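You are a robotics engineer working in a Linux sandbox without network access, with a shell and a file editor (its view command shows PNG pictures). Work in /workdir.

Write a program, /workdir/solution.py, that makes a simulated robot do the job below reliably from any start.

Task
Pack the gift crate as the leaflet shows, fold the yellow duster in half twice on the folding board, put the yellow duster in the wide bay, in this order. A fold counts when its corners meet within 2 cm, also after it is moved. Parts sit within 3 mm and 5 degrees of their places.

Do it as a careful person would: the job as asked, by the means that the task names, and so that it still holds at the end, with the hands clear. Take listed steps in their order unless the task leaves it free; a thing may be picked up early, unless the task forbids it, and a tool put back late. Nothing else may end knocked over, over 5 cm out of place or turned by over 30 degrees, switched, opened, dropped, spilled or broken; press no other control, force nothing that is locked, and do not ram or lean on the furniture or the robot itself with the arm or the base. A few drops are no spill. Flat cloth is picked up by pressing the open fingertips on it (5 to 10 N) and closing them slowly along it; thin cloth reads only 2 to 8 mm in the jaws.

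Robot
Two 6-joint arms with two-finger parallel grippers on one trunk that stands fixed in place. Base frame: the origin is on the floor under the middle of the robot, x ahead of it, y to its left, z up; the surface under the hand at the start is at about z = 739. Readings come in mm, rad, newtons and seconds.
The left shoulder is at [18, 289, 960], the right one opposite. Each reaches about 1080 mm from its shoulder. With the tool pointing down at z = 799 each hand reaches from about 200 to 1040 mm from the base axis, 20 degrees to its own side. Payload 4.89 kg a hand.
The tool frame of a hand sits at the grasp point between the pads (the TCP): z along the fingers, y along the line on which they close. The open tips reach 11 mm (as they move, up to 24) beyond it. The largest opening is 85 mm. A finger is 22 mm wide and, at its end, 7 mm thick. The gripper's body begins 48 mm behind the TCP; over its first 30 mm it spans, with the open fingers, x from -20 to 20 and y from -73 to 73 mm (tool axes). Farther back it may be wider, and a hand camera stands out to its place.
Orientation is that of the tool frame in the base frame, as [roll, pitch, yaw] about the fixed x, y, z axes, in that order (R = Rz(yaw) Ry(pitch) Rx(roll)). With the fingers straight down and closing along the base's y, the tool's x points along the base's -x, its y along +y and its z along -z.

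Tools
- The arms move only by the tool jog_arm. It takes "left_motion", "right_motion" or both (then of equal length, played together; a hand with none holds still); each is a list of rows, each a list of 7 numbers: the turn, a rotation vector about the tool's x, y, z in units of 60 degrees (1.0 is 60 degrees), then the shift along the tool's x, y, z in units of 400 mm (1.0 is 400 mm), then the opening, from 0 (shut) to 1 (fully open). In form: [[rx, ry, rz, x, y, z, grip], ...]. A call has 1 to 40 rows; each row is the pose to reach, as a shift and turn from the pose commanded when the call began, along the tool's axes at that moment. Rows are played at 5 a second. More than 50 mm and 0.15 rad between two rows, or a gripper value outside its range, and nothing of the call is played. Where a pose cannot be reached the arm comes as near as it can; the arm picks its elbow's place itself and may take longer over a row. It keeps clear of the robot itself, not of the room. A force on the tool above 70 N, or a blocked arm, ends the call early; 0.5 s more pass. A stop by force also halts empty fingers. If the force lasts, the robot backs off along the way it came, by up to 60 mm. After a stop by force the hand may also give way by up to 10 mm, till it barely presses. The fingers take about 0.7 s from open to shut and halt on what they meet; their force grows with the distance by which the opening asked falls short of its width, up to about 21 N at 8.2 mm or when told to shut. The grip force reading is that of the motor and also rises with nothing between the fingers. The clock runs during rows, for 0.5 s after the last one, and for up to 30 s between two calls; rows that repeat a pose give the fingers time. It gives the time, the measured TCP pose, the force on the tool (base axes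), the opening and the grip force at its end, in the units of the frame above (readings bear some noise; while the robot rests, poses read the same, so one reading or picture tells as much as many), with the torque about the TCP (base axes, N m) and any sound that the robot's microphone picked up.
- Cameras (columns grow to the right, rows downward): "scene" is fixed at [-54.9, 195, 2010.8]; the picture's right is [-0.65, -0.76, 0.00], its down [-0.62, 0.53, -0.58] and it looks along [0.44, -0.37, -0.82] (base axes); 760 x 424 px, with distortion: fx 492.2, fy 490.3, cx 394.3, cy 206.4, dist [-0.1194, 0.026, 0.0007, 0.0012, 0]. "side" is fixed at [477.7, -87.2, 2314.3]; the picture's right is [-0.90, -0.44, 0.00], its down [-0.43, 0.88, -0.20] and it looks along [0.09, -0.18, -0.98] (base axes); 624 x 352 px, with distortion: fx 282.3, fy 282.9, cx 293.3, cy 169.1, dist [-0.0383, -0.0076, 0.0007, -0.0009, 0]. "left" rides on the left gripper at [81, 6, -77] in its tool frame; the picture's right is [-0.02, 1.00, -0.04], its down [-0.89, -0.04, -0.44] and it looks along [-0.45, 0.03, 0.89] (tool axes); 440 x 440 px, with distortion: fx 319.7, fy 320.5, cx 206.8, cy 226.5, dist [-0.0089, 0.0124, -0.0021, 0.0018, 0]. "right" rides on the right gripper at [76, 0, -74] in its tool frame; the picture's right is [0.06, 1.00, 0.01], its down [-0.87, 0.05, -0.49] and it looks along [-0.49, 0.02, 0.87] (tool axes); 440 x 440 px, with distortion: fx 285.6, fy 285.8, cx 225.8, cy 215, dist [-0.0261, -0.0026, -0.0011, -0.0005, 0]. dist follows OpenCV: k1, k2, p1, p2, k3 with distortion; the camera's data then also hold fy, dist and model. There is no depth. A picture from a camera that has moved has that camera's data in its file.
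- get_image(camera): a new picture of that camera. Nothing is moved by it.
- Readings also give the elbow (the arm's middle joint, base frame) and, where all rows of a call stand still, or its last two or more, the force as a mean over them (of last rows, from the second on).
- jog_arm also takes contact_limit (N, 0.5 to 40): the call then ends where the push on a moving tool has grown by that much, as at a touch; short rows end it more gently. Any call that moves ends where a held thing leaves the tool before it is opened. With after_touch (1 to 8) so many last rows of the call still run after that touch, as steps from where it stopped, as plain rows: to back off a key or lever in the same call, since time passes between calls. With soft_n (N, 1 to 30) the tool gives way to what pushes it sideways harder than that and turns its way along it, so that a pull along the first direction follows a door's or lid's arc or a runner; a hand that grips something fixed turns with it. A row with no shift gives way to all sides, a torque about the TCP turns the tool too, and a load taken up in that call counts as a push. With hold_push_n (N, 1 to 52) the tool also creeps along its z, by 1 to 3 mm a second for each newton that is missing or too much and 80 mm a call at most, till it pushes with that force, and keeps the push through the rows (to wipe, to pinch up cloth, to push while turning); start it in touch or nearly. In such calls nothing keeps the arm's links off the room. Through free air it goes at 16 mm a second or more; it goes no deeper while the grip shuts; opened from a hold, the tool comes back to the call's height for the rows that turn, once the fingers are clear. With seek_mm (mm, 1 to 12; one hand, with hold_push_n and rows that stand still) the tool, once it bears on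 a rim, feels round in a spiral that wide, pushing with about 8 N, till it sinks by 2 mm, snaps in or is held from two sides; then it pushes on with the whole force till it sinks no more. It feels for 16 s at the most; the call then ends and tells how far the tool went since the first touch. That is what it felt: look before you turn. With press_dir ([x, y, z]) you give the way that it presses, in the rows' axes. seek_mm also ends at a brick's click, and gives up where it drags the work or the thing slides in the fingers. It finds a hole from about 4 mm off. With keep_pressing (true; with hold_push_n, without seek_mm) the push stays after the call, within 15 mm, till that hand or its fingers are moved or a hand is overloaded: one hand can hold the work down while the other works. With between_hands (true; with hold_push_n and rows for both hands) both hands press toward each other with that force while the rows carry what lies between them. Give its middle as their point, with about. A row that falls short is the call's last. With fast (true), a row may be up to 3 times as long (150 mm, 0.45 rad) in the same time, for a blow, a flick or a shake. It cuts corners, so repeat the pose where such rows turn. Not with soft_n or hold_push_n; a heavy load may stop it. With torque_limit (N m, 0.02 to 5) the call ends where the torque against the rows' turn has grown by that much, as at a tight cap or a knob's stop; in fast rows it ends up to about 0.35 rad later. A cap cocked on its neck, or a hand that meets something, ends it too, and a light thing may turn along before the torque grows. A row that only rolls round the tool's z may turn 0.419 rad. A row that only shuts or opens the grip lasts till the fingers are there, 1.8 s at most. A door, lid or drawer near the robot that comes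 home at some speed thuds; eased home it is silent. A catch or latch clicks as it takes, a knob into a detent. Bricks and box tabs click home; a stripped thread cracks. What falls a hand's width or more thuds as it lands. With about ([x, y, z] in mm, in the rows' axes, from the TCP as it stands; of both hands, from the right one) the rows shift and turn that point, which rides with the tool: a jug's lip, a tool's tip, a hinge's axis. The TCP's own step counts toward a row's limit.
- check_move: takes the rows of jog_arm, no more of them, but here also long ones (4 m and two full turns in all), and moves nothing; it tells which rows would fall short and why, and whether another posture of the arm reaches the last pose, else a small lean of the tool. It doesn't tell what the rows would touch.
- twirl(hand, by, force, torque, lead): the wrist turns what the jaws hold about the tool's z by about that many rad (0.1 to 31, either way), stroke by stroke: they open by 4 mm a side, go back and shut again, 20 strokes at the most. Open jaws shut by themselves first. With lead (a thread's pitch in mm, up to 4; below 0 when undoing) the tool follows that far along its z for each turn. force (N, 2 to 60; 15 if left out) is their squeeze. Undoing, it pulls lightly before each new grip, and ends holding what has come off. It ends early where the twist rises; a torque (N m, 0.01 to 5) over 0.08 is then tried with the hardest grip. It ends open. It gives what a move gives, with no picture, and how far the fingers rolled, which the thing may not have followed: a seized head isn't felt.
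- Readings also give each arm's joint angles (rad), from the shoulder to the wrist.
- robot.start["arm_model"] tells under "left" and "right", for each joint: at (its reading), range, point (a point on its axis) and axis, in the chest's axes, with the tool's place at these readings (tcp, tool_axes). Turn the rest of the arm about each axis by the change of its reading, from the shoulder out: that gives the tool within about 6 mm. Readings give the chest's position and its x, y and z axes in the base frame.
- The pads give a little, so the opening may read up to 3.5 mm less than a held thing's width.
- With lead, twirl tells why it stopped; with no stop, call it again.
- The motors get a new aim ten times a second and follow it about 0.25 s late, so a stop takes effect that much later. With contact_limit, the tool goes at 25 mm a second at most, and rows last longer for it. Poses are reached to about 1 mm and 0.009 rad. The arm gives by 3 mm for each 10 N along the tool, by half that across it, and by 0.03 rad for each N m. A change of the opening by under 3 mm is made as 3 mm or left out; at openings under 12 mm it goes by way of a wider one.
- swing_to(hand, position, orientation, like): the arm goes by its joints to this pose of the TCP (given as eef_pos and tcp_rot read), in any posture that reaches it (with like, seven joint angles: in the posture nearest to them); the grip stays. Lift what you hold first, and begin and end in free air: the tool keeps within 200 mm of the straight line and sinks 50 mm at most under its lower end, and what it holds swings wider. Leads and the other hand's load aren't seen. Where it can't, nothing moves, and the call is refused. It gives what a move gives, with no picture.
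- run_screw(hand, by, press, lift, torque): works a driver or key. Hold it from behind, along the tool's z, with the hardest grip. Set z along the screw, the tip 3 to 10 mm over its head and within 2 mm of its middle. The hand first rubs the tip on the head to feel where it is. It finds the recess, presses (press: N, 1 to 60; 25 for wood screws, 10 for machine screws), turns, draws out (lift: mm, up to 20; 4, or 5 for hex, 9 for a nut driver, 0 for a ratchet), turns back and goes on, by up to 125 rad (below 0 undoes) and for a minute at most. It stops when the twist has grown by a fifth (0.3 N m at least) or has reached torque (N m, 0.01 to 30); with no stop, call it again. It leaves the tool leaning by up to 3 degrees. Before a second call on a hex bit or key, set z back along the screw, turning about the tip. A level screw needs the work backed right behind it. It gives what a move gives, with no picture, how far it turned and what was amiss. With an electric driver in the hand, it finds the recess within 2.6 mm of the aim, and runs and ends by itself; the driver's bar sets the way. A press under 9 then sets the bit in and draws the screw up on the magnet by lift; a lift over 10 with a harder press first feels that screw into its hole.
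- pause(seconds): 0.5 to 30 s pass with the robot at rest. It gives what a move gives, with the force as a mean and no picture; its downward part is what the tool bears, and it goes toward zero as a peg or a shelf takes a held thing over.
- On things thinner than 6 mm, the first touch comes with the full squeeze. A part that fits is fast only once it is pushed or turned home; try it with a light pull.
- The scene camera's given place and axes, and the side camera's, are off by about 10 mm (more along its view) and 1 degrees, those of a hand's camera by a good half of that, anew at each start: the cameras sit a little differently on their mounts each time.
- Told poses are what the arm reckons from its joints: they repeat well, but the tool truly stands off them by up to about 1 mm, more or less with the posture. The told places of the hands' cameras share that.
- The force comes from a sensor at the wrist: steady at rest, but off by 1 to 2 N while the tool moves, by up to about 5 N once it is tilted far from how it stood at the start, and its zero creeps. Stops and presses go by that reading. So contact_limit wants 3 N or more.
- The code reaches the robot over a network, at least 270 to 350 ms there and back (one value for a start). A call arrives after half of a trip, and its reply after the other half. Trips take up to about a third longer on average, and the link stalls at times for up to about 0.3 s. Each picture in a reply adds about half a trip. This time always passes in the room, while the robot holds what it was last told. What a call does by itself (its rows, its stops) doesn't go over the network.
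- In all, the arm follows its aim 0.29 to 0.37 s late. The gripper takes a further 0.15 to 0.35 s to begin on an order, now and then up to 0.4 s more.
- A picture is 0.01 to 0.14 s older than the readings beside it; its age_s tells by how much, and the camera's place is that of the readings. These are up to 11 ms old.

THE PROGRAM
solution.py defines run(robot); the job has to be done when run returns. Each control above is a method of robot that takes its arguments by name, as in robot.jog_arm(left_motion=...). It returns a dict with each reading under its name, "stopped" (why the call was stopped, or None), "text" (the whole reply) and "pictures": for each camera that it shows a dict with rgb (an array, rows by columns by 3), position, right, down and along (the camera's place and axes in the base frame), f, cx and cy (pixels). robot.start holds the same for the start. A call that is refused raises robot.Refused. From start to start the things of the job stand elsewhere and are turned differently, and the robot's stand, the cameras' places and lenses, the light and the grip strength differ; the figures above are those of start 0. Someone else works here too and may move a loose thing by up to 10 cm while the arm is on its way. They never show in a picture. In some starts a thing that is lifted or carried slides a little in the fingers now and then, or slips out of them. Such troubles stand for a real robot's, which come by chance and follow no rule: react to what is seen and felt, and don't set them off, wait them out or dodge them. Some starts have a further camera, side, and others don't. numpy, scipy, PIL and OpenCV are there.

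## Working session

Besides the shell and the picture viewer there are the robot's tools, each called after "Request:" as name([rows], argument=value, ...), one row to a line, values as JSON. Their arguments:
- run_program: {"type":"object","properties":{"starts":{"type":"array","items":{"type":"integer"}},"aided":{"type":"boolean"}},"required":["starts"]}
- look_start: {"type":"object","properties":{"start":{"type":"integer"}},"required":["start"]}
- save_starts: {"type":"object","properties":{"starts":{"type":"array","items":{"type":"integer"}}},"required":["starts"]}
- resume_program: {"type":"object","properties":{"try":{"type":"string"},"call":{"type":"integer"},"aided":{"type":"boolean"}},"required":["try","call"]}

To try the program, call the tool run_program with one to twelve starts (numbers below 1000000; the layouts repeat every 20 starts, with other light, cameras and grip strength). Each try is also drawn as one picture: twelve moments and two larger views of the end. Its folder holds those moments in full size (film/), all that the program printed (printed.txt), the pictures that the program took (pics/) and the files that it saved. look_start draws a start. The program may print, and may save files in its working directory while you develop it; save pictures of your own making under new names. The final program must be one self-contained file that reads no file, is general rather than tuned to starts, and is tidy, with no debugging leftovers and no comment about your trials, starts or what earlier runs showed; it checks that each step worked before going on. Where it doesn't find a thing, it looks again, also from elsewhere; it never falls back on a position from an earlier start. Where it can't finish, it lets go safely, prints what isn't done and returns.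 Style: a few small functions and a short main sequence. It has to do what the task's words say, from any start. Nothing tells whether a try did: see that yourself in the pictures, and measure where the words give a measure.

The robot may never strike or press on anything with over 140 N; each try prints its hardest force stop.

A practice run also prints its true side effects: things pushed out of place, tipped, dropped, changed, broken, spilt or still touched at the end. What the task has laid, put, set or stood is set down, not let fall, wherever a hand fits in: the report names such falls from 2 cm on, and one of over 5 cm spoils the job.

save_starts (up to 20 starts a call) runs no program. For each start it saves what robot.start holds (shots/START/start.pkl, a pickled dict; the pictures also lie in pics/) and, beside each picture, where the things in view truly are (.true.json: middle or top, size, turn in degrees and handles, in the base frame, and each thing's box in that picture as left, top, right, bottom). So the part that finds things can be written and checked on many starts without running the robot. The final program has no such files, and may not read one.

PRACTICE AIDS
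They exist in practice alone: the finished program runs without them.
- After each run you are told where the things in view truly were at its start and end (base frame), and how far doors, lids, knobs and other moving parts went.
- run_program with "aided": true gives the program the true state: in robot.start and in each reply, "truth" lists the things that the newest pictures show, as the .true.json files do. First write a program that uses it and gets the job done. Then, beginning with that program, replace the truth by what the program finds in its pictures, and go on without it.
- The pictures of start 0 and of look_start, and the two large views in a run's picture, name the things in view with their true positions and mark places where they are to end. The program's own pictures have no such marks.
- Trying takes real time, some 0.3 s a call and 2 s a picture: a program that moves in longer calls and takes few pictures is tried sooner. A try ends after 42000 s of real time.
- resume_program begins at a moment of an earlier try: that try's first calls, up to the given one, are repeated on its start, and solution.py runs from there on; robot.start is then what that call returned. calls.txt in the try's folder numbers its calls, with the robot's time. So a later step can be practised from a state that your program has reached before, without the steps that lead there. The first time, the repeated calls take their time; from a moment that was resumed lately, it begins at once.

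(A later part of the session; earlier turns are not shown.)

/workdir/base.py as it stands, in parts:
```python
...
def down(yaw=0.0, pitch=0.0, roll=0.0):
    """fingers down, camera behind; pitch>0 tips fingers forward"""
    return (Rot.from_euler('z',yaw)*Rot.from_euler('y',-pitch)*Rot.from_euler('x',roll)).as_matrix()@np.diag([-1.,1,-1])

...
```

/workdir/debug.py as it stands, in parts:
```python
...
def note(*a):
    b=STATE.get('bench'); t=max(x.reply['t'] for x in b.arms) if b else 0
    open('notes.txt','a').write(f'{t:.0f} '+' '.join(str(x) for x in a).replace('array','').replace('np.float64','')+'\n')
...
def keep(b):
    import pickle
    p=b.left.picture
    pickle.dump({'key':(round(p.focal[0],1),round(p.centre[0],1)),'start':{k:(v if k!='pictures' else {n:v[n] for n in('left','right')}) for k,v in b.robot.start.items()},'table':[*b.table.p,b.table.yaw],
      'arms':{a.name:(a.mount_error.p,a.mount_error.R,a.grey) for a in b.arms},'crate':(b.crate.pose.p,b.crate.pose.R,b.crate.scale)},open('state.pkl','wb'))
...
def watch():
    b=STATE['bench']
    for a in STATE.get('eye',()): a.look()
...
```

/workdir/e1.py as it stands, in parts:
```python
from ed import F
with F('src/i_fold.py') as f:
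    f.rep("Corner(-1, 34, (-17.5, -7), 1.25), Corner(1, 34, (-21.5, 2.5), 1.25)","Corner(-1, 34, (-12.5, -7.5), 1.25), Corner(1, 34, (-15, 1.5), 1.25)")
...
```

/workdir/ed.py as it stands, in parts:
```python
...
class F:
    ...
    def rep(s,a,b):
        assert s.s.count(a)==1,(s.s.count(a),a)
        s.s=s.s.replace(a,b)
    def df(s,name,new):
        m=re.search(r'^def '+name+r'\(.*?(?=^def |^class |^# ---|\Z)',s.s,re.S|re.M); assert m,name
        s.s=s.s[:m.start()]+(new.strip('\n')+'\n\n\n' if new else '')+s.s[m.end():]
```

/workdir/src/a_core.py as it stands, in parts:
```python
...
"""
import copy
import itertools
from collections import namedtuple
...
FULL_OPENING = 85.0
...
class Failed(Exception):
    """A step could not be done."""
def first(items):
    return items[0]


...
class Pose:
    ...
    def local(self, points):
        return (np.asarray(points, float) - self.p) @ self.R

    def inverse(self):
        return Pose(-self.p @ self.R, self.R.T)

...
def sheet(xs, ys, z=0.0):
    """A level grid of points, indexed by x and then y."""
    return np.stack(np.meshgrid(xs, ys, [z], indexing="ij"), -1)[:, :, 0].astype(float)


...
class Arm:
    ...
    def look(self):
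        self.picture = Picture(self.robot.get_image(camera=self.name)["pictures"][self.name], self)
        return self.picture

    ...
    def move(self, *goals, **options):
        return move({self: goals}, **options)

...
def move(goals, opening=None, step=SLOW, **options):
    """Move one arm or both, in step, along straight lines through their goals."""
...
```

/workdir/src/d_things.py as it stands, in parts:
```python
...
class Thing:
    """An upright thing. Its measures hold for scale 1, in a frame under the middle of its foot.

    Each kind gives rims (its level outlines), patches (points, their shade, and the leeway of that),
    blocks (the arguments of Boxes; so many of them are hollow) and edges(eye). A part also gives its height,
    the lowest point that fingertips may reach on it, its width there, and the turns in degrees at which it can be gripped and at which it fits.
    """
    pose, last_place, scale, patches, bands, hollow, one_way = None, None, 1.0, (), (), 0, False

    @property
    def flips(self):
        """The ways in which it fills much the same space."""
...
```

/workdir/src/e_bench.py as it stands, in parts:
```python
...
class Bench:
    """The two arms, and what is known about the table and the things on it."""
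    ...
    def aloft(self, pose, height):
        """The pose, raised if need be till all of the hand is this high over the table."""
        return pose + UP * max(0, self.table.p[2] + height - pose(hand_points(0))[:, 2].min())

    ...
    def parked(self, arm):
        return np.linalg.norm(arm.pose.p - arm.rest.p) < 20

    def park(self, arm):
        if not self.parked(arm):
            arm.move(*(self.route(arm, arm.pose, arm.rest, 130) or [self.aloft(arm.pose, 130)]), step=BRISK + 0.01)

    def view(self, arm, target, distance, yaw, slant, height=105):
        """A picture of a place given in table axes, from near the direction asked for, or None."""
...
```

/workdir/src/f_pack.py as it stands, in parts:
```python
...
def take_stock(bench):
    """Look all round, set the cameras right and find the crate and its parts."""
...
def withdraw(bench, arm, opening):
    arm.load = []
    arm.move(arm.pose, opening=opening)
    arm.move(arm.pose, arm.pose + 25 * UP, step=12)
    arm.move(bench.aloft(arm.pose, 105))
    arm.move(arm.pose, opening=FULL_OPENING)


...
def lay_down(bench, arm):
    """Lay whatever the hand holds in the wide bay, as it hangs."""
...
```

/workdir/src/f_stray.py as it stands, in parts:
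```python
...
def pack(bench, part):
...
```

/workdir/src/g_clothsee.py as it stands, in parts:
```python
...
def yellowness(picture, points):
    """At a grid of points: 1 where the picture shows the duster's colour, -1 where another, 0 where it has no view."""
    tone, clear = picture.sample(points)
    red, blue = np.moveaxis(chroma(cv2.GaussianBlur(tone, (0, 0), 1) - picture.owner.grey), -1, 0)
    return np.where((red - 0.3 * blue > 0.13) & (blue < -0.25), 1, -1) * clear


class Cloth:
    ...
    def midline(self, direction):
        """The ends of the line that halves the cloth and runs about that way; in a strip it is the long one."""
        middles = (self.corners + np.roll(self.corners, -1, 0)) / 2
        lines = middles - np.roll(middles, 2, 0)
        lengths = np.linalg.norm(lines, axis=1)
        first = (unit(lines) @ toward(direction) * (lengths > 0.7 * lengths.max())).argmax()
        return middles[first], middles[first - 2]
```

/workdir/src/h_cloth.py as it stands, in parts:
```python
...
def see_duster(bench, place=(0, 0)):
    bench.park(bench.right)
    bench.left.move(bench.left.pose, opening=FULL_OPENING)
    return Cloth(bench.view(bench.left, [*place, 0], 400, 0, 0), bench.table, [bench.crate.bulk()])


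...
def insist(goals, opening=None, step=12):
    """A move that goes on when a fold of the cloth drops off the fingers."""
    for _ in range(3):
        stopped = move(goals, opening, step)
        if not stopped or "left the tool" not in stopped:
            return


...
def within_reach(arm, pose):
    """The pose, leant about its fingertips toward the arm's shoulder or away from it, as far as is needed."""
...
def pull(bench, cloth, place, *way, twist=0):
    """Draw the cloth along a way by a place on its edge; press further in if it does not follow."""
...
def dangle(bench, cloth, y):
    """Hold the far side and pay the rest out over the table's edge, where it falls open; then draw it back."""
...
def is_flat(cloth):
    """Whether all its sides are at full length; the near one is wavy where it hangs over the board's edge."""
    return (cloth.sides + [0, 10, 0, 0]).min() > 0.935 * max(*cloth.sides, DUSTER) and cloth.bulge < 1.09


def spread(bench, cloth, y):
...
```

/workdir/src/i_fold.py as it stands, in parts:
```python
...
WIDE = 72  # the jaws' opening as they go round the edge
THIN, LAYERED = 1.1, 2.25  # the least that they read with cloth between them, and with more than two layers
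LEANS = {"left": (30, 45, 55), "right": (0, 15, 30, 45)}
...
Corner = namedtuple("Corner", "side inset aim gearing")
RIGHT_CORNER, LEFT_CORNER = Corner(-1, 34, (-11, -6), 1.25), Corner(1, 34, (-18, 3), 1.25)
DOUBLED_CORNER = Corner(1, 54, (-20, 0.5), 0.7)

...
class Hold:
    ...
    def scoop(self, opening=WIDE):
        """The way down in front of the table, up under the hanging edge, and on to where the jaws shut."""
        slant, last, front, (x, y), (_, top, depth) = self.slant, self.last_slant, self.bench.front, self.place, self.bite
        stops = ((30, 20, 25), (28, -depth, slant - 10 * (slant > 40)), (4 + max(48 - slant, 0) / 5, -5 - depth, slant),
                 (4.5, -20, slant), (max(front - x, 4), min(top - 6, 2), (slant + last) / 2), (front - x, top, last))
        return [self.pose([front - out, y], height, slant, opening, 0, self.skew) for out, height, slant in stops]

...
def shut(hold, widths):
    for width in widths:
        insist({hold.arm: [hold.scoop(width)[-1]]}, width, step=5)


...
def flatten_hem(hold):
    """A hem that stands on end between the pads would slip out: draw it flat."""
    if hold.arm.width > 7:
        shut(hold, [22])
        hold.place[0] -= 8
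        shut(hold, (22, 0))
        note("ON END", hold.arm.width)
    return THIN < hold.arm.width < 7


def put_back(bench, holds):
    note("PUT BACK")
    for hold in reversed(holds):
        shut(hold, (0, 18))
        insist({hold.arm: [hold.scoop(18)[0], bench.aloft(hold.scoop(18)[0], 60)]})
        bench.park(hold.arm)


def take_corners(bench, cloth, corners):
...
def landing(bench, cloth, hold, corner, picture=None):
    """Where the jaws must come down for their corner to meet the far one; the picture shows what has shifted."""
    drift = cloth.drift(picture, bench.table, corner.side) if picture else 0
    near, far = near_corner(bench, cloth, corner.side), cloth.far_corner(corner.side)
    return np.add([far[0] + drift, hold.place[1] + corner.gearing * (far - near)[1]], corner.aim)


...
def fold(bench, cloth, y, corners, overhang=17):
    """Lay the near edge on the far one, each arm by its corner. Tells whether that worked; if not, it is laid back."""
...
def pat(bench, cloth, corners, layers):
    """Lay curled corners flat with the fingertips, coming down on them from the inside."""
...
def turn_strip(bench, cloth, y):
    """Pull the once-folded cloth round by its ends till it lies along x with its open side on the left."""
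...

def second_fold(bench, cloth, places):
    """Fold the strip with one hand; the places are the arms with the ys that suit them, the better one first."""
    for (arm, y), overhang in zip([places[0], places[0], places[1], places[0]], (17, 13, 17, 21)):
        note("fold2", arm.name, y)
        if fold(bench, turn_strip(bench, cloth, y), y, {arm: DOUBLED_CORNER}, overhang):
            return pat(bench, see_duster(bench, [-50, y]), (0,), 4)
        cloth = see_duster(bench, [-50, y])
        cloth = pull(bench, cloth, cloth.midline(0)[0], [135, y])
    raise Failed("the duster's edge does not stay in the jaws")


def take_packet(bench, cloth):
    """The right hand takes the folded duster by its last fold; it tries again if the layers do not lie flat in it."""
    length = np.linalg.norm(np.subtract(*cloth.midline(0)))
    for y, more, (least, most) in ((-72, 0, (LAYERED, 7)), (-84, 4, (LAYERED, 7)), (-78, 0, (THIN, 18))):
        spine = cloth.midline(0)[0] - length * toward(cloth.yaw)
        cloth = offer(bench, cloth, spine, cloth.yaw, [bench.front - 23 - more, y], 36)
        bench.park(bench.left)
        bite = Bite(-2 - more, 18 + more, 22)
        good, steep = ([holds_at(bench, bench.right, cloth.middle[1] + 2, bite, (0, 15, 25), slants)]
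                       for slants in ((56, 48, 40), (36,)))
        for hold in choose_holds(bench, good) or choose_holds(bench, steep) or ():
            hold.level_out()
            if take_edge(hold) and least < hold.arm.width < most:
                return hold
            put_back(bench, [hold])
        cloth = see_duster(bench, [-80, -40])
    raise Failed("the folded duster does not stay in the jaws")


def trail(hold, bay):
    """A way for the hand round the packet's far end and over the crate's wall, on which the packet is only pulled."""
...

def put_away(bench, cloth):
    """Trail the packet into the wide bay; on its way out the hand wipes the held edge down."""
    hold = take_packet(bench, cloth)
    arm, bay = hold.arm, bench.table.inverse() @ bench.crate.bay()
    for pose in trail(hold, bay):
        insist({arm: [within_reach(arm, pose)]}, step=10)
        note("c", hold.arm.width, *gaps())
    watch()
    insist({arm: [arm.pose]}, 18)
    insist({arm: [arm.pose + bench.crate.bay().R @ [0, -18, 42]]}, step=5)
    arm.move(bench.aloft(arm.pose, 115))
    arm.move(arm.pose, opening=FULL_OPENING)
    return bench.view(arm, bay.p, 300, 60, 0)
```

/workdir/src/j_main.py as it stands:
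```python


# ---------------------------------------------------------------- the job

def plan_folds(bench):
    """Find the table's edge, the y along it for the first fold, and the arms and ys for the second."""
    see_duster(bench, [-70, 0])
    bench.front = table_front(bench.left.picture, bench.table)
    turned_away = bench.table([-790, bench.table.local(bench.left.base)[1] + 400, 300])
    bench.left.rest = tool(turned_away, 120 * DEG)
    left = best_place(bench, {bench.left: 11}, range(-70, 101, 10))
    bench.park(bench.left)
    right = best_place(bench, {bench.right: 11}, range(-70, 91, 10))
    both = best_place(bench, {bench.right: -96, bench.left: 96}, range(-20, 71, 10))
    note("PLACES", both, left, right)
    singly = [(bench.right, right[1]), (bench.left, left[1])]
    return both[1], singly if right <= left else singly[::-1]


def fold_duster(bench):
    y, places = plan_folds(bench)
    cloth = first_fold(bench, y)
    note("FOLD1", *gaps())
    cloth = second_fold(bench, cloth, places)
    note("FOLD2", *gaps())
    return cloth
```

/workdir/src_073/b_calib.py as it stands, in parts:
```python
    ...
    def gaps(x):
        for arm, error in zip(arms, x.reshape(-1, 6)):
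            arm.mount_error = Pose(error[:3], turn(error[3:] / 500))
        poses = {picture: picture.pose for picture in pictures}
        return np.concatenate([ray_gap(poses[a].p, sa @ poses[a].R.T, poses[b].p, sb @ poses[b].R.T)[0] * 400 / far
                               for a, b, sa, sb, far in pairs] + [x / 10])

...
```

```bash
cd /workdir && cat src/f_stray.py | sed -n '88,230p'; for t in FOLD1 FOLD2; do grep -h -B1 $t runs/07[679]_*/notes.txt runs/081_*/notes.txt | grep -v '^--' | paste - - | python3 -c "
import sys,re,numpy as np
R=[]
for l in sys.stdin:
    w=re.findall(r'-?[\d.]+',l.replace('FOLD1','').replace('FOLD2','')); g=sorted(map(int,w[10:16])); R.append(sorted(map(float,w[2:4]))+[g[-1] if '$t'=='FOLD2' else g[1]])
R=np.array(R); print(len(R),np.percentile(R,[0,5,50,95,100],axis=0).round().T.tolist()); print(R[np.argsort(-R[:,2])[:8]].astype(int).tolist()); print(R[np.argsort(-R[:,0 if '$t'=='FOLD1' else 1])[:6]].astype(int).tolist())"; done
```

```text
    scan = Scan(pictures, bench.table([*place[:2], 0]), known, bench.furniture())
    for (score, rough), flip in itertools.product(scan.find(part), part.flips):
        pose, share = part.fit_freely(part.flipped(rough, flip), pictures, known)
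        marking = np.clip(part.marking(pose, pictures, known), 0, 4) if isinstance(part, Slat) else 0
        odds = np.interp(pose.R[2, 2], [-1, -0.8, 1], [-0.35, -0.04, 0.05])  # things seldom land on their heads
        merit = share + 3 * scan.match(part, pose.R[None], pose.p[None])[0] + 0.2 * marking ** 0.5 + odds
        if score > 0.12 and share > 0.6:
            found.append((merit, pose))
    note("  cand", found)
    return max(found, key=first)[1]


def stand_level(bench, part, pictures):
    """Take a part for upright if it nearly is, at the height of the table or of the crate's or the rack's floor."""
    pose = part.pose
    foot = pose(2 * part.middle) - 2 * part.middle
    floors = bench.crate.pose.p[2] + np.array([0, part.scale * Crate.FLOOR])
    if pose.R[2, 2] > np.cos(20 * DEG) and np.abs(floors - foot[2]).min() < 3.5:
        raised = min(bench.crate.bulk().distance(foot + 10 * UP), bench.rack.solids()[0].distance(foot + 10 * UP) - 5) < 0
        part.pose = level([*foot[:2], floors[int(raised)]], pose.yaw)
        if confirm(bench, part, pictures) and isinstance(part, Slat):
            face_right_way(bench, part, pictures, part.flips)
    part.pose = part.pose or pose


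def search(bench, part):
    """Find a lost part: round where it was last known to be, and then all over this end of the table."""
    last = [] if part.last_place is None else [bench.table.local(part.last_place)]
    for place in last + [[-20, -520], [-20, -290], [170, -540], [0, -40]]:
        pictures = []
        for arm in sorted(bench.arms, key=bench.parked):
            ahead = bench.ahead(arm, bench.table([*place[:2], 0]))
            directions = (-100, 20), (-50, 28), (0, 0), (0, 35), (50, 28), (100, 20)
            pictures += bench.views(arm, [*place[:2], 20], [(325, ahead + yaw, slant) for yaw, slant in directions])
        part.pose = locate(bench, part, pictures, place) if len(pictures) > 2 else None
        if part.pose:
            note("FOUND", part.name, round(np.degrees(np.arccos(part.pose.R[2, 2]))), err(part))
            return stand_level(bench, part, pictures)
    raise Failed(f"the {part.name} is not to be found")


# ---------------------------------------------------------------- standing a fallen part up again

def plan_pinch(bench, part):
    """The arm, its grip and the width there, to take the part however it lies."""
    obstacles = [box for other in bench.others(part) + [bench.rack] for box in other.solids()]
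    obstacles.append(Box(bench.crate.pose, [-900, -900, -50], [900, 900, -1]))
    plans = [(-np.inf, None)]
    for (point, axes, width, cost), pitch, past in itertools.product(part.pinches, range(0, 360, 15), (3, 9)):
        width *= part.scale
        grip = (Pose(part.scale * np.array(point), turn(np.radians(axes))) @ tool([0, 0, 0], 0, pitch * DEG)
                @ Pose([0, 0, past - tip_reach(width)]))
        pose = part.pose @ grip
        cost += 25 * (1 + pose.R[2, 2]) - past / 3
        if grip.R[2, 2] > -0.8:  # the other hand will have to take it by its top
            cost += 5 + 10 * max(grip.R[2, 2], 0) ** 4 + 2 * max(point[2] - max(part.height - 33, 20), 0)
        for arm in bench.arms if pose.R[2, 2] < -0.6 else ():
            ease = ease_of(bench, arm, part, pose, width + 12, obstacles, -pose.R[:, 2], least_gap=-8)
            plans.append((ease - cost, (arm, grip, width)))
    note("PINCH", round(max(plans, key=first)[0], 1))
    return max(plans, key=first)[1]


def second_grip(part, grip, width):
    """The grip from the part's top that stays clearest of the hand that holds it."""
    blocks = finger_blocks(width + 16) + [CAMERA_AND_PLUG, lattice([-45, 45], [-45, 45], [-250, -66])]
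    holder = [Box(grip, block.min(0), block.max(0)) for block in blocks]
    shifts = np.arange(-50, 51, 10) - part.hold[0] if isinstance(part, Slat) else [0]
    grips = [level([0, 0, 0], angle * DEG) @ (grip_on(part, pitch) + [part.scale * x, 0, 0])
             for angle in part.grip_turns for x in shifts for pitch in range(-30, 31, 15)]
    gaps = [clearance(other, part.scale * part.width + 26, holder, -other.R[:, 2]) for other in grips]
    costs = [abs(other.p[0]) / 10 + 50 * other.R[2, 2] + 30 * min(other.R[:, 2] @ grip.R[:, 2], 0) ** 2 for other in grips]
    return grips[np.argmax(np.minimum(gaps, 14) - costs)]


def meeting_place(bench, part, grips):
    """The easiest pose of the part over the table in which both arms can hold it, or None."""
    left, right = (grips[arm].R[:, 2] for arm in bench.arms)
    up, across = -unit(left + right), unit(right - left)
    places = [(-np.inf, None)]
    for point, yaw, tip in itertools.product(lattice((-60, 30), range(-500, -99, 50), (180, 250)),
                                             range(-40, 41, 20), (-20, 0, 20)):
        turned = turn(UP * yaw * DEG) @ turn([0, tip * DEG, 0]) @ [np.cross(across, up), across, up]
        place = Pose(bench.table(point) - turned @ part.middle, turned)
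        stops = [(arm, place @ grips[arm] @ Pose([0, 0, -back])) for back in (0, 90) for arm in bench.arms]
        if all(arm.reaches(pose) and min(bench.room(arm, pose), bench.arm_height(arm, pose) - 70) > 30
               for arm, pose in stops):
            apart = cdist(*(np.vstack([arm.shoulder(pose), arm.spheres(pose)]) for arm, pose in stops[:2])).min()
            cost = (abs(yaw) + abs(tip) + point[2] / 2 + abs(point[1] + 285) / 5 + abs(place.p[1]) / 5) / 10
            places.append((min(apart, 150) / 5 - cost, place))
    return max(places, key=first)[1]


def hand_over(bench, part, giver, grip):
    """The other hand takes the part by its top. Returns its grip, or None if it did not get hold."""
    taker, opening = bench.other(giver), part.scale * part.width + 26
    grips = {giver: grip, taker: second_grip(part, grip, giver.width)}
    place = meeting_place(bench, part, grips)
    waiting = place and {arm: place @ grips[arm] @ Pose([0, 0, -90]) for arm in bench.arms}
    if not (place and carry(bench, part, giver, waiting[giver], SWINGING_HEIGHT)):
        return None
    taker.move(*bench.route(taker, taker.pose, waiting[taker], SWINGING_HEIGHT) or [waiting[taker]], opening=opening)
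    stopped = giver.move(place @ grip, step=20)
    note("  meet", inhand(part, giver, grip)); taker.look()
    stopped = stopped or taker.move(place @ grips[taker], step=5, contact_limit=10) or taker.move(taker.pose, opening=0)
    taken = not stopped and abs(taker.width + 0.5 - part.scale * part.width) < 3
    if taken:
        giver.load, taker.load = [], [box.corners() for box in part.solids(grips[taker].inverse())]
    free = giver if taken else taker
    free.move(free.pose, opening=min(free.width + 16, FULL_OPENING))
    free.move(waiting[free], step=20)
    free.move(free.pose, opening=FULL_OPENING)
    note("  taken", stopped, taker.width, inhand(part, taker, grips[taker])); taker.look()
    bench.park(free)
    return grips[taker] if taken else None


def stand_up(bench, part):
    """Take a part that lies or cannot be carried straight to its place, and stand it in the wide bay."""
    plan = plan_pinch(bench, part)
    if plan is None:
        raise Failed(f"no hand gets at the {part.name}")
    arm, grip, width = plan
    pose = part.pose @ grip
    part.lose(pose.p)
    bench.travel(arm, bench.aloft(pose, carrying_height(part)), width + 12, 105, SLOW)
    arm.move(pose @ Pose([0, 0, -60]), pose, step=5, contact_limit=7)
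    arm.move(arm.pose, opening=0)
    note("  pinched", arm.name, round(width, 1), arm.width, pose.local(arm.pose.p), pose.R[2, 2].round(2), grip.p, inhand(part, arm, grip)); arm.look()
    if abs(arm.width - width + 1) > 5 or arm.move(pose @ Pose([0, 0, -30]) + 30 * UP, step=8, contact_limit=15):
        return withdraw(bench, arm, width + 12)
    arm.load = [box.corners() for box in part.solids(grip.inverse())]
    if place_in_bay(bench, part, arm, grip):
        set_in_bay(bench, part, arm, grip)
    elif other_grip := hand_over(bench, part, arm, grip):
        set_in_bay(bench, part, bench.other(arm), other_grip)
    elif arm.load and still_held(bench, part, arm):
        lay_down(bench, arm)
        part.lose(arm.pose.p)


def pack(bench, part):
    for _ in range(8):
44 [[125.0, 128.0, 134.0, 137.0, 139.0], [258.0, 262.0, 272.0, 281.0, 285.0], [2.0, 3.0, 10.0, 19.0, 22.0]]
[[132, 281, 22], [131, 268, 20], [136, 269, 19], [132, 273, 18], [137, 275, 15], [130, 282, 15], [134, 279, 15], [132, 269, 14]]
[[139, 272, 3], [138, 275, 10], [137, 275, 15], [136, 271, 12], [136, 266, 10], [136, 271, 7]]
43 [[131.0, 131.0, 134.0, 137.0, 143.0], [133.0, 134.0, 136.0, 142.0, 143.0], [978.0, 1024.0, 1251.0, 1804.0, 3467.0]]
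[[131, 133, 3467], [137, 138, 1887], [137, 138, 1814], [136, 137, 1717], [134, 135, 1612], [134, 137, 1591], [138, 139, 1548], [134, 140, 1416]]
[[143, 143, 1035], [133, 143, 1253], [133, 142, 1412], [134, 140, 1416], [134, 140, 1051], [137, 140, 1283]]
```

```bash
cd /workdir && python3 - <<'E'
from ed import F
with F('src/i_fold.py') as f:
    f.df('put_back','''def put_back(bench, holds):
    note("PUT BACK")
    for hold in reversed(holds):
        opening = 18 if hold.arm.width < ON_END else 45
        shut(hold, (0, opening))
        insist({hold.arm: [hold.scoop(opening)[0], bench.aloft(hold.scoop(opening)[0], 60)]})
        bench.park(hold.arm)
''')
    f.rep('''THIN, LAYERED = 1.1, 2.25  # the least that they read with cloth between them, and with more than two layers''',
          '''THIN, LAYERED, ON_END = 1.1, 2.25, 7  # the least that they read on cloth, on over two layers and on an upright hem''')
    f.rep('if hold.arm.width > 7:','if hold.arm.width > ON_END:')
    f.rep('return THIN < hold.arm.width < 7','return THIN < hold.arm.width < ON_END')
    f.rep("Corner(-1, 34, (-11, -6), 1.25), Corner(1, 34, (-18, 3), 1.25)","Corner(-1, 34, (-7, -6), 1.25), Corner(1, 34, (-13.5, 3.5), 1.25)")
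    f.rep("Corner(1, 54, (-20, 0.5), 0.7)","Corner(1, 54, (-15, 1.5), 0.7)")
    f.rep('''    return np.add([far[0] + drift, hold.place[1] + corner.gearing * (far - near)[1]], corner.aim)''',
'''    spare = 0.3 * (bench.front - near[0])  # of a long overhang, more juts out of the jaws
    return np.add([far[0] + drift - spare, hold.place[1] + corner.gearing * (far - near)[1]], corner.aim)''')
    f.df('first_fold','''def is_folded(bench, cloth, times):
    """Whether the cloth has the size that it should have when it is folded once or twice."""
    return np.abs(np.sort(cloth.size) - 8 - bench.duster / np.array([2, times])).max() < 24


def first_fold(bench, y):
    """Spread the duster and fold it with both hands; each new try brings another of its edges to the front."""
    for shift in (0, 0, 14, -14, 7):
        cloth = spread(bench, see_duster(bench), y + shift)
        note("FLAT", is_flat(cloth), bench.front, y)
        bench.duster = np.sqrt(cloth.area) - 2
        folded = fold(bench, cloth, y + shift, {bench.right: RIGHT_CORNER, bench.left: LEFT_CORNER})
        cloth = see_duster(bench, [-50, y])
        if folded and is_folded(bench, cloth, 1):
            return pat(bench, cloth, (3, 0), 2)
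        dangle(bench, cloth, y)
    raise Failed("the first fold does not come off")
''')
    f.df('second_fold','''def second_fold(bench, cloth, places):
    """Fold the strip with one hand; the places are the arms with the ys that suit them, the better one first."""
    for (arm, y), overhang in zip([places[0], places[0], places[1], places[0]], (17, 13, 17, 21)):
        note("fold2", arm.name, y)
        folded = fold(bench, turn_strip(bench, cloth, y), y, {arm: DOUBLED_CORNER}, overhang)
        cloth = see_duster(bench, [-50, y])
        if folded and is_folded(bench, cloth, 2):
            return pat(bench, cloth, (0,), 4)
        cloth = pull(bench, cloth, cloth.midline(0)[0], [135, y])
    raise Failed("the second fold does not come off")
''')
    f.rep('''it tries again if the layers do not lie flat in it."""''','''it tries again if it has not caught all layers."""''')
    f.rep('''for y, more, (least, most) in ((-72, 0, (LAYERED, 7)), (-84, 4, (LAYERED, 7)), (-78, 0, (THIN, 18))):''','''for y, more, least in ((-72, 0, LAYERED), (-84, 4, LAYERED), (-78, 0, THIN)):''')
    f.rep('least < hold.arm.width < most','hold.arm.width > least')
    f.df('put_away','''def lay_in_bay(bench, hold):
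    """Trail the packet into the wide bay, as far as it stays held; on its way out the hand wipes the held edge down."""
    arm, bay = hold.arm, bench.crate.bay()
    for pose in trail(hold, bench.table.inverse() @ bay):
        if arm.width > THIN:
            insist({arm: [within_reach(arm, pose)]}, step=10)
            note("c", hold.arm.width, *gaps())
    watch()
    insist({arm: [arm.pose]}, 18)
    insist({arm: [arm.pose + bay.R @ [0, -18, 42]]}, step=5)
    arm.move(bench.aloft(arm.pose, 115))
    arm.move(arm.pose, opening=FULL_OPENING)


def lies_in_bay(bench):
    """Whether the wide bay shows about as much yellow as the folded duster has."""
    bay = bench.crate.bay()
    picture = bench.view(bench.right, bench.table.local(bay.p), 300, 60, 0) or bench.right.look()
    area = (yellowness(picture, bay(sheet(np.arange(-85, 85), np.arange(-85, 85), 8))) > 0).sum()
    note("BAY", round(area / (bench.duster / 2) ** 2, 2))
    return area > 0.7 * (bench.duster / 2) ** 2


def put_away(bench, cloth):
    for _ in range(3):
        lay_in_bay(bench, take_packet(bench, cloth))
        if lies_in_bay(bench):
            return
        cloth = see_duster(bench, [-80, -40])
        if not is_folded(bench, cloth, 2):
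            break
    raise Failed("the duster has slipped from the jaws")
''')
with F('src/j_main.py') as f:
    f.s+='''

def let_go(bench, arm):
    """Set down what the hand still holds, and take it out of the way."""
    if arm.load and arm.width > 2:
        lay_down(bench, arm)
    elif not bench.parked(arm):
        withdraw(bench, arm, min(arm.width + 16, FULL_OPENING))


def run(robot):
    bench = Bench(robot)
    not_done = ["packing the gift crate", "folding the duster", "putting the duster in the wide bay"]
    try:
        take_stock(bench)
        for part in bench.parts:
            pack(bench, part)
        keep(bench)  # DEBUG
        note("PACKED")
        not_done.pop(0)
        packet = fold_duster(bench)
        not_done.pop(0)
        put_away(bench, packet)
        note("END", *gaps())
        print("Done: the crate is packed and the folded duster lies in its wide bay.")
    except (Failed, robot.Refused) as trouble:
        note("FAILED", trouble)
        print(f"Not done: {', '.join(not_done)}. Reason: {trouble}.")
        for arm in bench.arms:
            with contextlib.suppress(Failed, robot.Refused):
                let_go(bench, arm)
'''
with F('src/a_core.py') as f: f.rep('import copy\n','import contextlib\nimport copy\n')
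with F('src/d_things.py') as f:
    a=f.s.index('    Each kind gives rims'); b=f.s.index('    """',a)
    print(f.s[a:b])
E
printf '\nrun=guarded(run)\n' > ex25.py; sed -n 175,262p src/d_things.py; sed -n 1,88p src/f_stray.py; cat src/b_calib.py
```

```text
    Each kind gives rims (its level outlines), patches (points, their shade, and the leeway of that),
    blocks (the arguments of Boxes; so many of them are hollow) and edges(eye). A part also gives its height,
    the lowest point that fingertips may reach on it, its width there, and the turns in degrees at which it can be gripped and at which it fits.



class Slat(Thing):
    """A divider or the name board, standing on its edge along its x."""
    height, width, grip_turns = 39.0, 5.25, (0, 180)

    def __init__(self, name, length, top, face_colour, marks, one_way=False):
        self.name, self.marks, self.one_way = name, marks, one_way
        self.turns, self.hold = ((0,), [31.5, 0, 12.5]) if one_way else ((0, 180), [0, 0, 12.5])
        self.top = rectangle(length / 2, self.width / 2, self.height)
        outline = pieces(self.top, 1, closed=True)
        self.rims = [outline, outline, np.vstack([pieces(self.top[[0, 3]], 1), pieces(self.top[[1, 2]], 1)])]
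        self.patches = [(lattice(np.arange(-length / 2, length / 2), [0], [self.height]), *top)]
        self.skins = [(lattice(np.linspace(-0.42, 0.42, 5) * length, [-2, 2], [5, 34]), face_colour)]
        self.blocks = [(self.top[2] * [1, 1, 0], self.top[0])]
        self.wires = np.vstack([pieces(self.top[side] - z * UP, 20) for side in ([0, 1], [2, 3]) for z in (0, self.height)]
                               + [pieces([corner, corner * [1, 1, 0]], 8) for corner in self.top])
        ways = [(0, self.width, 0)] + [(90 + off, self.height, abs(off) / 2.5) for off in range(-30, 31, 15)]
        self.pinches = [([x, 0, self.height / 2], [roll + over, 0, 0], width, cost + abs(x) / 25)
                        for x in range(-48, 49, 24) for roll, width, cost in ways for over in (0, 180)]

    def outward(self, points):
        return unit(np.trunc((points - self.height / 2 * UP) / (self.top[0] * [0.95, 0.7, 0.48])))

    def edges(self, eye):
        uprights = [pieces([corner, corner - 30 * UP], 6) for corner in self.top]
        return np.vstack([pieces(self.top, closed=True), *uprights])

    def marking(self, pose, pictures, others):
        """How clearly its face shows the marks where they would be in this pose."""
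        samples, (xs, zs, aside) = [], self.marks
        for picture in pictures:
            eye = unit(pose.local(picture.pose.p))[1]
            reading = -np.sign(eye) if aside[2] else 1  # letters run from left to right on both faces
            spots = lattice(reading * np.array(xs), [np.sign(eye) * 3], zs)
            points = pose(self.scale * (spots + np.outer([-1, 0, 1], aside)[:, None]))
            tone, clear = picture.sample(points)
            for box in (box for other in others for box in other.solids()):
                clear &= ~box.hides(points, picture.pose.p)
            samples.append((tone - picture.owner.grey, clear * (abs(eye) > 0.3) * (eye / 0.3) ** 4))
        beside, at, beyond_it = shade(merge(samples)).reshape(3, len(xs), -1, 3).mean(2)
        return ((at - beside) * (at - beyond_it)).sum()


class Round(Thing):
    """A bottle, spool or jar, as drums (radius, from, to) from the top down; a band of label or twine goes round it."""
    turns = grip_turns = range(0, 360, 15)

    def __init__(self, name, drums, patches, band, colours):
        self.name, self.drums, self.patches = name, drums, patches
        radius, _, self.height = drums[0]
        self.width, self.hold = 2 * radius, [0, 0, max(self.height - 20, 43.5)]
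        self.rims = [pieces(ring(radius, self.height), 1, closed=True)]
        self.blocks = [([-r, -r, low], [r, r, high], r) for r, low, high in drums]
        radius, _, shoulder = drums[-1]
        hoops = [ring(r, z, round(0.7 * r)) for r, *ends in drums + [(radius, *band)] for z in ends]
        self.wires = np.vstack([pieces(hoop, closed=True) for hoop in hoops])
        heights = (band[0] + 4, band[1] - 4), (band[0] / 2, (band[1] + shoulder) / 2)
        self.skins = [(np.vstack([ring(radius - 1, z, 8) for z in zs]), colour) for zs, colour in zip(heights, colours)]
        self.pinches = [([0, 0, z], [0, 0, angle], 2 * r, abs(z - 25) / 12)
                        for r, low, high in drums for z in np.arange(low + 9, high - 6, 14) for angle in self.turns]

    def edges(self, eye):
        lines = [pieces(ring(self.width / 2, self.height), closed=True)]
        for (radius, low, high), side in itertools.product(self.drums, (1, -1)):
            flank = radius * heading(bearing(eye) + side * np.arccos(radius / max(np.hypot(*eye[:2]), radius)))
            lines.append(pieces([flank + low * UP, flank + high * UP], 8))
        return np.vstack(lines)


class Pot(Thing):
    """A square pot that narrows toward its foot; its corners stand a little above its rim."""
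    name = "seedling pot"
    turns = grip_turns = range(0, 360, 90)
    hollow = 1
    height, width, hold = 62.0, 43.5, [0, 0, 43.5]
    rims = [pieces(rectangle(half, half, 57.5), 1, closed=True) for half in (21.6, 18.2)]
    patches = [(ring(9, 57.5), [-0.72, 0.15, -0.15], [0.4, 0.08, 0.12])]
    bands = [(pieces(rectangle(half, half, 57.5), 1, closed=True)[:, 0], weight)
             for half, weight in ((16.5, -0.35), (19.9, 0.5), (23.3, -0.15))]
    blocks = [([-22, -22, 45], [22, 22, 62]), ([-17, -17, 0], [17, 17, 45])]
    ends = [rectangle(17.5, 17.5, 0), rectangle(21.4, 21.4, 58)]
    wires = np.vstack([pieces(end, closed=True) for end in ends] + [pieces(post) for post in zip(*ends)])
    pinches = [([0, 0, z], [0, 0, angle], 37 + z / 7, abs(z - 25) / 12) for angle in turns for z in (12, 25, 45)]
    skins = [(np.vstack([ring(16, 12, 8), ring(18, 45, 8)]), [0.15, 0.12, -0.15])]

    def edges(self, eye):
        rim = [pieces([[half, -12, 57.5], [half, 12, 57.5]], 6) for half in (21.6, 18.2)]


# ---------------------------------------------------------------- finding a part that has strayed or fallen

def edge_tensors(picture):
    """Per pixel: a flattened matrix E, where d E d tells how well its edge runs along a direction d; and its shade."""
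    dy, dx = np.gradient(picture.tone, axis=(0, 1))
    xx, yy, xy = (dx * dx).sum(-1), (dy * dy).sum(-1), (dx * dy).sum(-1)
    run = np.stack([yy - xx, -2 * xy, -2 * xy, xx - yy], -1) / (xx + yy + 0.002)[..., None]
    run = cv2.GaussianBlur(run, (0, 0), 0.7) - 0.7 * cv2.GaussianBlur(run, (0, 0), 4)
    slopes = (np.indices(xx.shape[::-1]).T - picture.centre) / picture.focal
    onto = picture.pose.R.T[:2] - slopes[..., None] * picture.pose.R[:, 2]
    tensors = onto.swapaxes(2, 3) @ run.reshape(*xx.shape, 2, 2) @ onto
    return np.float32(np.concatenate([tensors.reshape(*xx.shape, 9), shade(picture.tone - picture.owner.grey)], -1))


class Scan:
    """The edges in space that several pictures agree on, less those of the known things, and the mean shades."""
    CELL, HALF, HEIGHT = 2.0, 220, 110

    def __init__(self, pictures, middle, known, furniture):
        ground = middle + sheet(*[np.arange(-self.HALF, self.HALF, self.CELL)] * 2)
        self.origin, self.furniture, views, layers = ground[0, 0], furniture, [], []
        for picture in pictures:
            news = picture.clear.copy()
            for thing in known:
                lines = picture.pixels(thing.pose(thing.scale * thing.edges(thing.pose.local(picture.pose.p))))
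                cv2.polylines(news, lines.round().astype(np.int32), False, 0, 4)
            weights = np.dstack([news, picture.clear])
            views.append(np.dstack([edge_tensors(picture) * weights.repeat([9, 3], -1), weights]))
        for z in np.arange(0, self.HEIGHT, self.CELL):
            total = sum(cv2.remap(view, np.float32(picture.pixels(ground + z * UP)), None, cv2.INTER_LINEAR)
                        for picture, view in zip(pictures, views))
            layers.append(total[..., :12] / np.maximum(total[..., 12:], [0.6 * len(pictures), 1]).repeat([9, 3], -1).astype('f'))
        self.cells = np.stack(layers, 2)

    def match(self, part, turns, places):
        """How well the part fits in each of many poses."""
        def read(points):
            index = ((part.scale * points) @ turns.swapaxes(1, 2) + places[:, None] - self.origin) / self.CELL
            inside = np.clip(index, 0, np.subtract(self.cells.shape[:3], 1))
            exposure = np.clip(0.5 + turns[:, 2] @ part.outward(points).T, 0.15, 1.3)
            return self.cells[tuple(inside.round().astype(int).T)].swapaxes(0, 1), exposure, np.abs(index - inside)

        cells, weights, outside = read(part.wires.mean(1))
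        run = np.float32(unit(part.wires[:, 1] - part.wires[:, 0]) @ turns.swapaxes(1, 2))
        along = np.einsum("nmi,nmij,nmj->nm", run, cells[..., :9].reshape(*run.shape, 3), run)
        score = np.average(along, 1, weights) - 0.1 * outside.max((1, 2))
        score -= sum(box.distance(places + turns @ part.middle) < 0 for box in self.furniture)
        spots = np.array([[point, colour] for points, colour, *_ in [*part.patches, *part.skins]
                          for point in points[::max(1, len(points) // 12)]])
        cells, weights, _ = read(spots[:, 0])
        miss = (cells[..., 9:] - spots[:, 1]) / ([0.5, 0.06, 0.1] + 0.25 * np.abs(spots[:, 1]))
        return score - 0.03 * np.average(np.minimum((miss ** 2).sum(-1), 8), 1, weights ** 3)

    def guesses(self, part, random, count):
        """Poses that lay one of the part's edges along one that was seen."""
        strength = np.linalg.norm(self.cells[..., :9], axis=-1)
        index = np.argwhere(strength > np.maximum(0.4, 0.85 * ndimage.maximum_filter(strength, 3)))
        index = index[random.integers(len(index), size=count)]
        seen = np.linalg.eigh(self.cells[tuple(index.T)][:, :9].reshape(-1, 3, 3))[1][..., 2]
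        wires = part.scale * part.wires[random.integers(len(part.wires), size=count)]
        turns = Rotation.from_quat(random.normal(size=(count, 4)))
        run = turns.apply(unit(wires[:, 1] - wires[:, 0]))
        turns = Rotation.from_rotvec(np.pi * unit(run + seen)) * turns
        return turns.as_matrix(), self.origin + self.CELL * index - turns.apply(wires.mean(1))

    def find(self, part):
        """The likeliest poses of the part: many guesses are shaken, and the better ones are kept."""
        random = np.random.default_rng(0)
        turns, places = self.guesses(part, random, 200000)
        scores = np.concatenate([self.match(part, *some) for some in zip(np.split(turns, 40), np.split(places, 40))])
        for count, shake in ((2000, 3), (1000, 3), (500, 2), (500, 2), (300, 2), (300, 1.5), (200, 1), (100, 1), (100, 0.5)):
            turns, places, scores = (values[np.argsort(-scores)[:count]] for values in (turns, places, scores))
            for _ in range(20):
                twist, shift = shake * random.normal(size=(2, count, 3)) * (random.random((2, count, 3)) < 0.6)
                turned = turns @ Rotation.from_rotvec(twist / 35).as_matrix()
                moved = places + (turns - turned) @ part.middle + np.einsum("nij,nj->ni", turns, shift)
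                better = (tried := self.match(part, turned, moved)) > scores
                turns[better], places[better], scores[better] = turned[better], moved[better], tried[better]
        near = cdist(*[places + turns @ part.middle] * 2) < 20
        return [(scores[i], Pose(places[i], turns[i])) for i in np.argsort(-scores) if scores[i] == scores[near[i]].max()][:3]


def locate(bench, part, pictures, place):
    """Look for a part, however it lies, in pictures of a place in table axes. Returns its pose or None."""
    known, found = bench.others(part) + [bench.rack], [(0, None)]
    scan = Scan(pictures, bench.table([*place[:2], 0]), known, bench.furniture())


# ---------------------------------------------------------------- hand-eye calibration

def features(picture):
    grey = cv2.cvtColor(picture.rgb, cv2.COLOR_RGB2GRAY)
    grey = np.uint8(255 * (grey / 255) ** 0.7)
    sift = cv2.SIFT_create(1500, 3, 0.008, 8, 1.6, True)
    points, marks = sift.detectAndCompute(grey, None)
    return picture.sights([p.pt for p in points]), np.sqrt(marks / marks.sum(1, keepdims=True))


def ray_gap(origin_a, ray_a, origin_b, ray_b):
    """How far two rays pass each other, and how far along each of them."""
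    normal = np.cross(ray_a, ray_b)
    square = np.maximum((normal ** 2).sum(-1), 1e-9)
    between = origin_b - origin_a
    return ((between * normal).sum(-1) / np.sqrt(square),
            (np.cross(between, ray_b) * normal).sum(-1) / square,
            (np.cross(between, ray_a) * normal).sum(-1) / square)


def matched_sights(a, b, found):
    (sights_a, marks_a), (sights_b, marks_b) = found[a], found[b]
    alike = marks_a @ marks_b.T
    i = np.arange(len(alike))
    j = alike.argmax(1)
    second = np.partition(alike, -2, axis=1)[:, -2]
    gap, far_a, far_b = ray_gap(a.pose.p, sights_a @ a.pose.R.T, b.pose.p, sights_b[j] @ b.pose.R.T)
    good = (alike.argmax(0)[j] == i) & (1 - alike[i, j] < 0.75 * (1 - second)) & (np.abs(gap) < 25)
    good &= (np.minimum(far_a, far_b) > 160) & (np.maximum(far_a, far_b) < 800)
    return sights_a[good], sights_b[j[good]], np.hypot(far_a, far_b)[good]


def calibrate(arms, pictures):
    """Correct the cameras' mounts so that lines of sight to the same features meet."""
    found = {picture: features(picture) for picture in pictures}
    pairs = [(a, b, *matched_sights(a, b, found)) for a, b in itertools.combinations(pictures, 2)
             if np.linalg.norm(a.told.p - b.told.p) > 60]
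    pairs = [pair for pair in pairs if len(pair[2]) >= 8]

    def gaps(x):
        for arm, error in zip(arms, x.reshape(-1, 6)):
            arm.mount_error = Pose(error[:3], turn(error[3:] / 500))
        poses = {picture: picture.pose for picture in pictures}
        return np.concatenate([ray_gap(poses[a].p, sa @ poses[a].R.T, poses[b].p, sb @ poses[b].R.T)[0] * 400 / far
                               for a, b, sa, sb, far in pairs] + [x / 10])

    x = np.zeros(6 * len(arms))
    for spread in (5, 2, 0.7):
        x = least_squares(gaps, x, loss="cauchy", f_scale=spread, max_nfev=25).x
    return np.abs(gaps(x))
```

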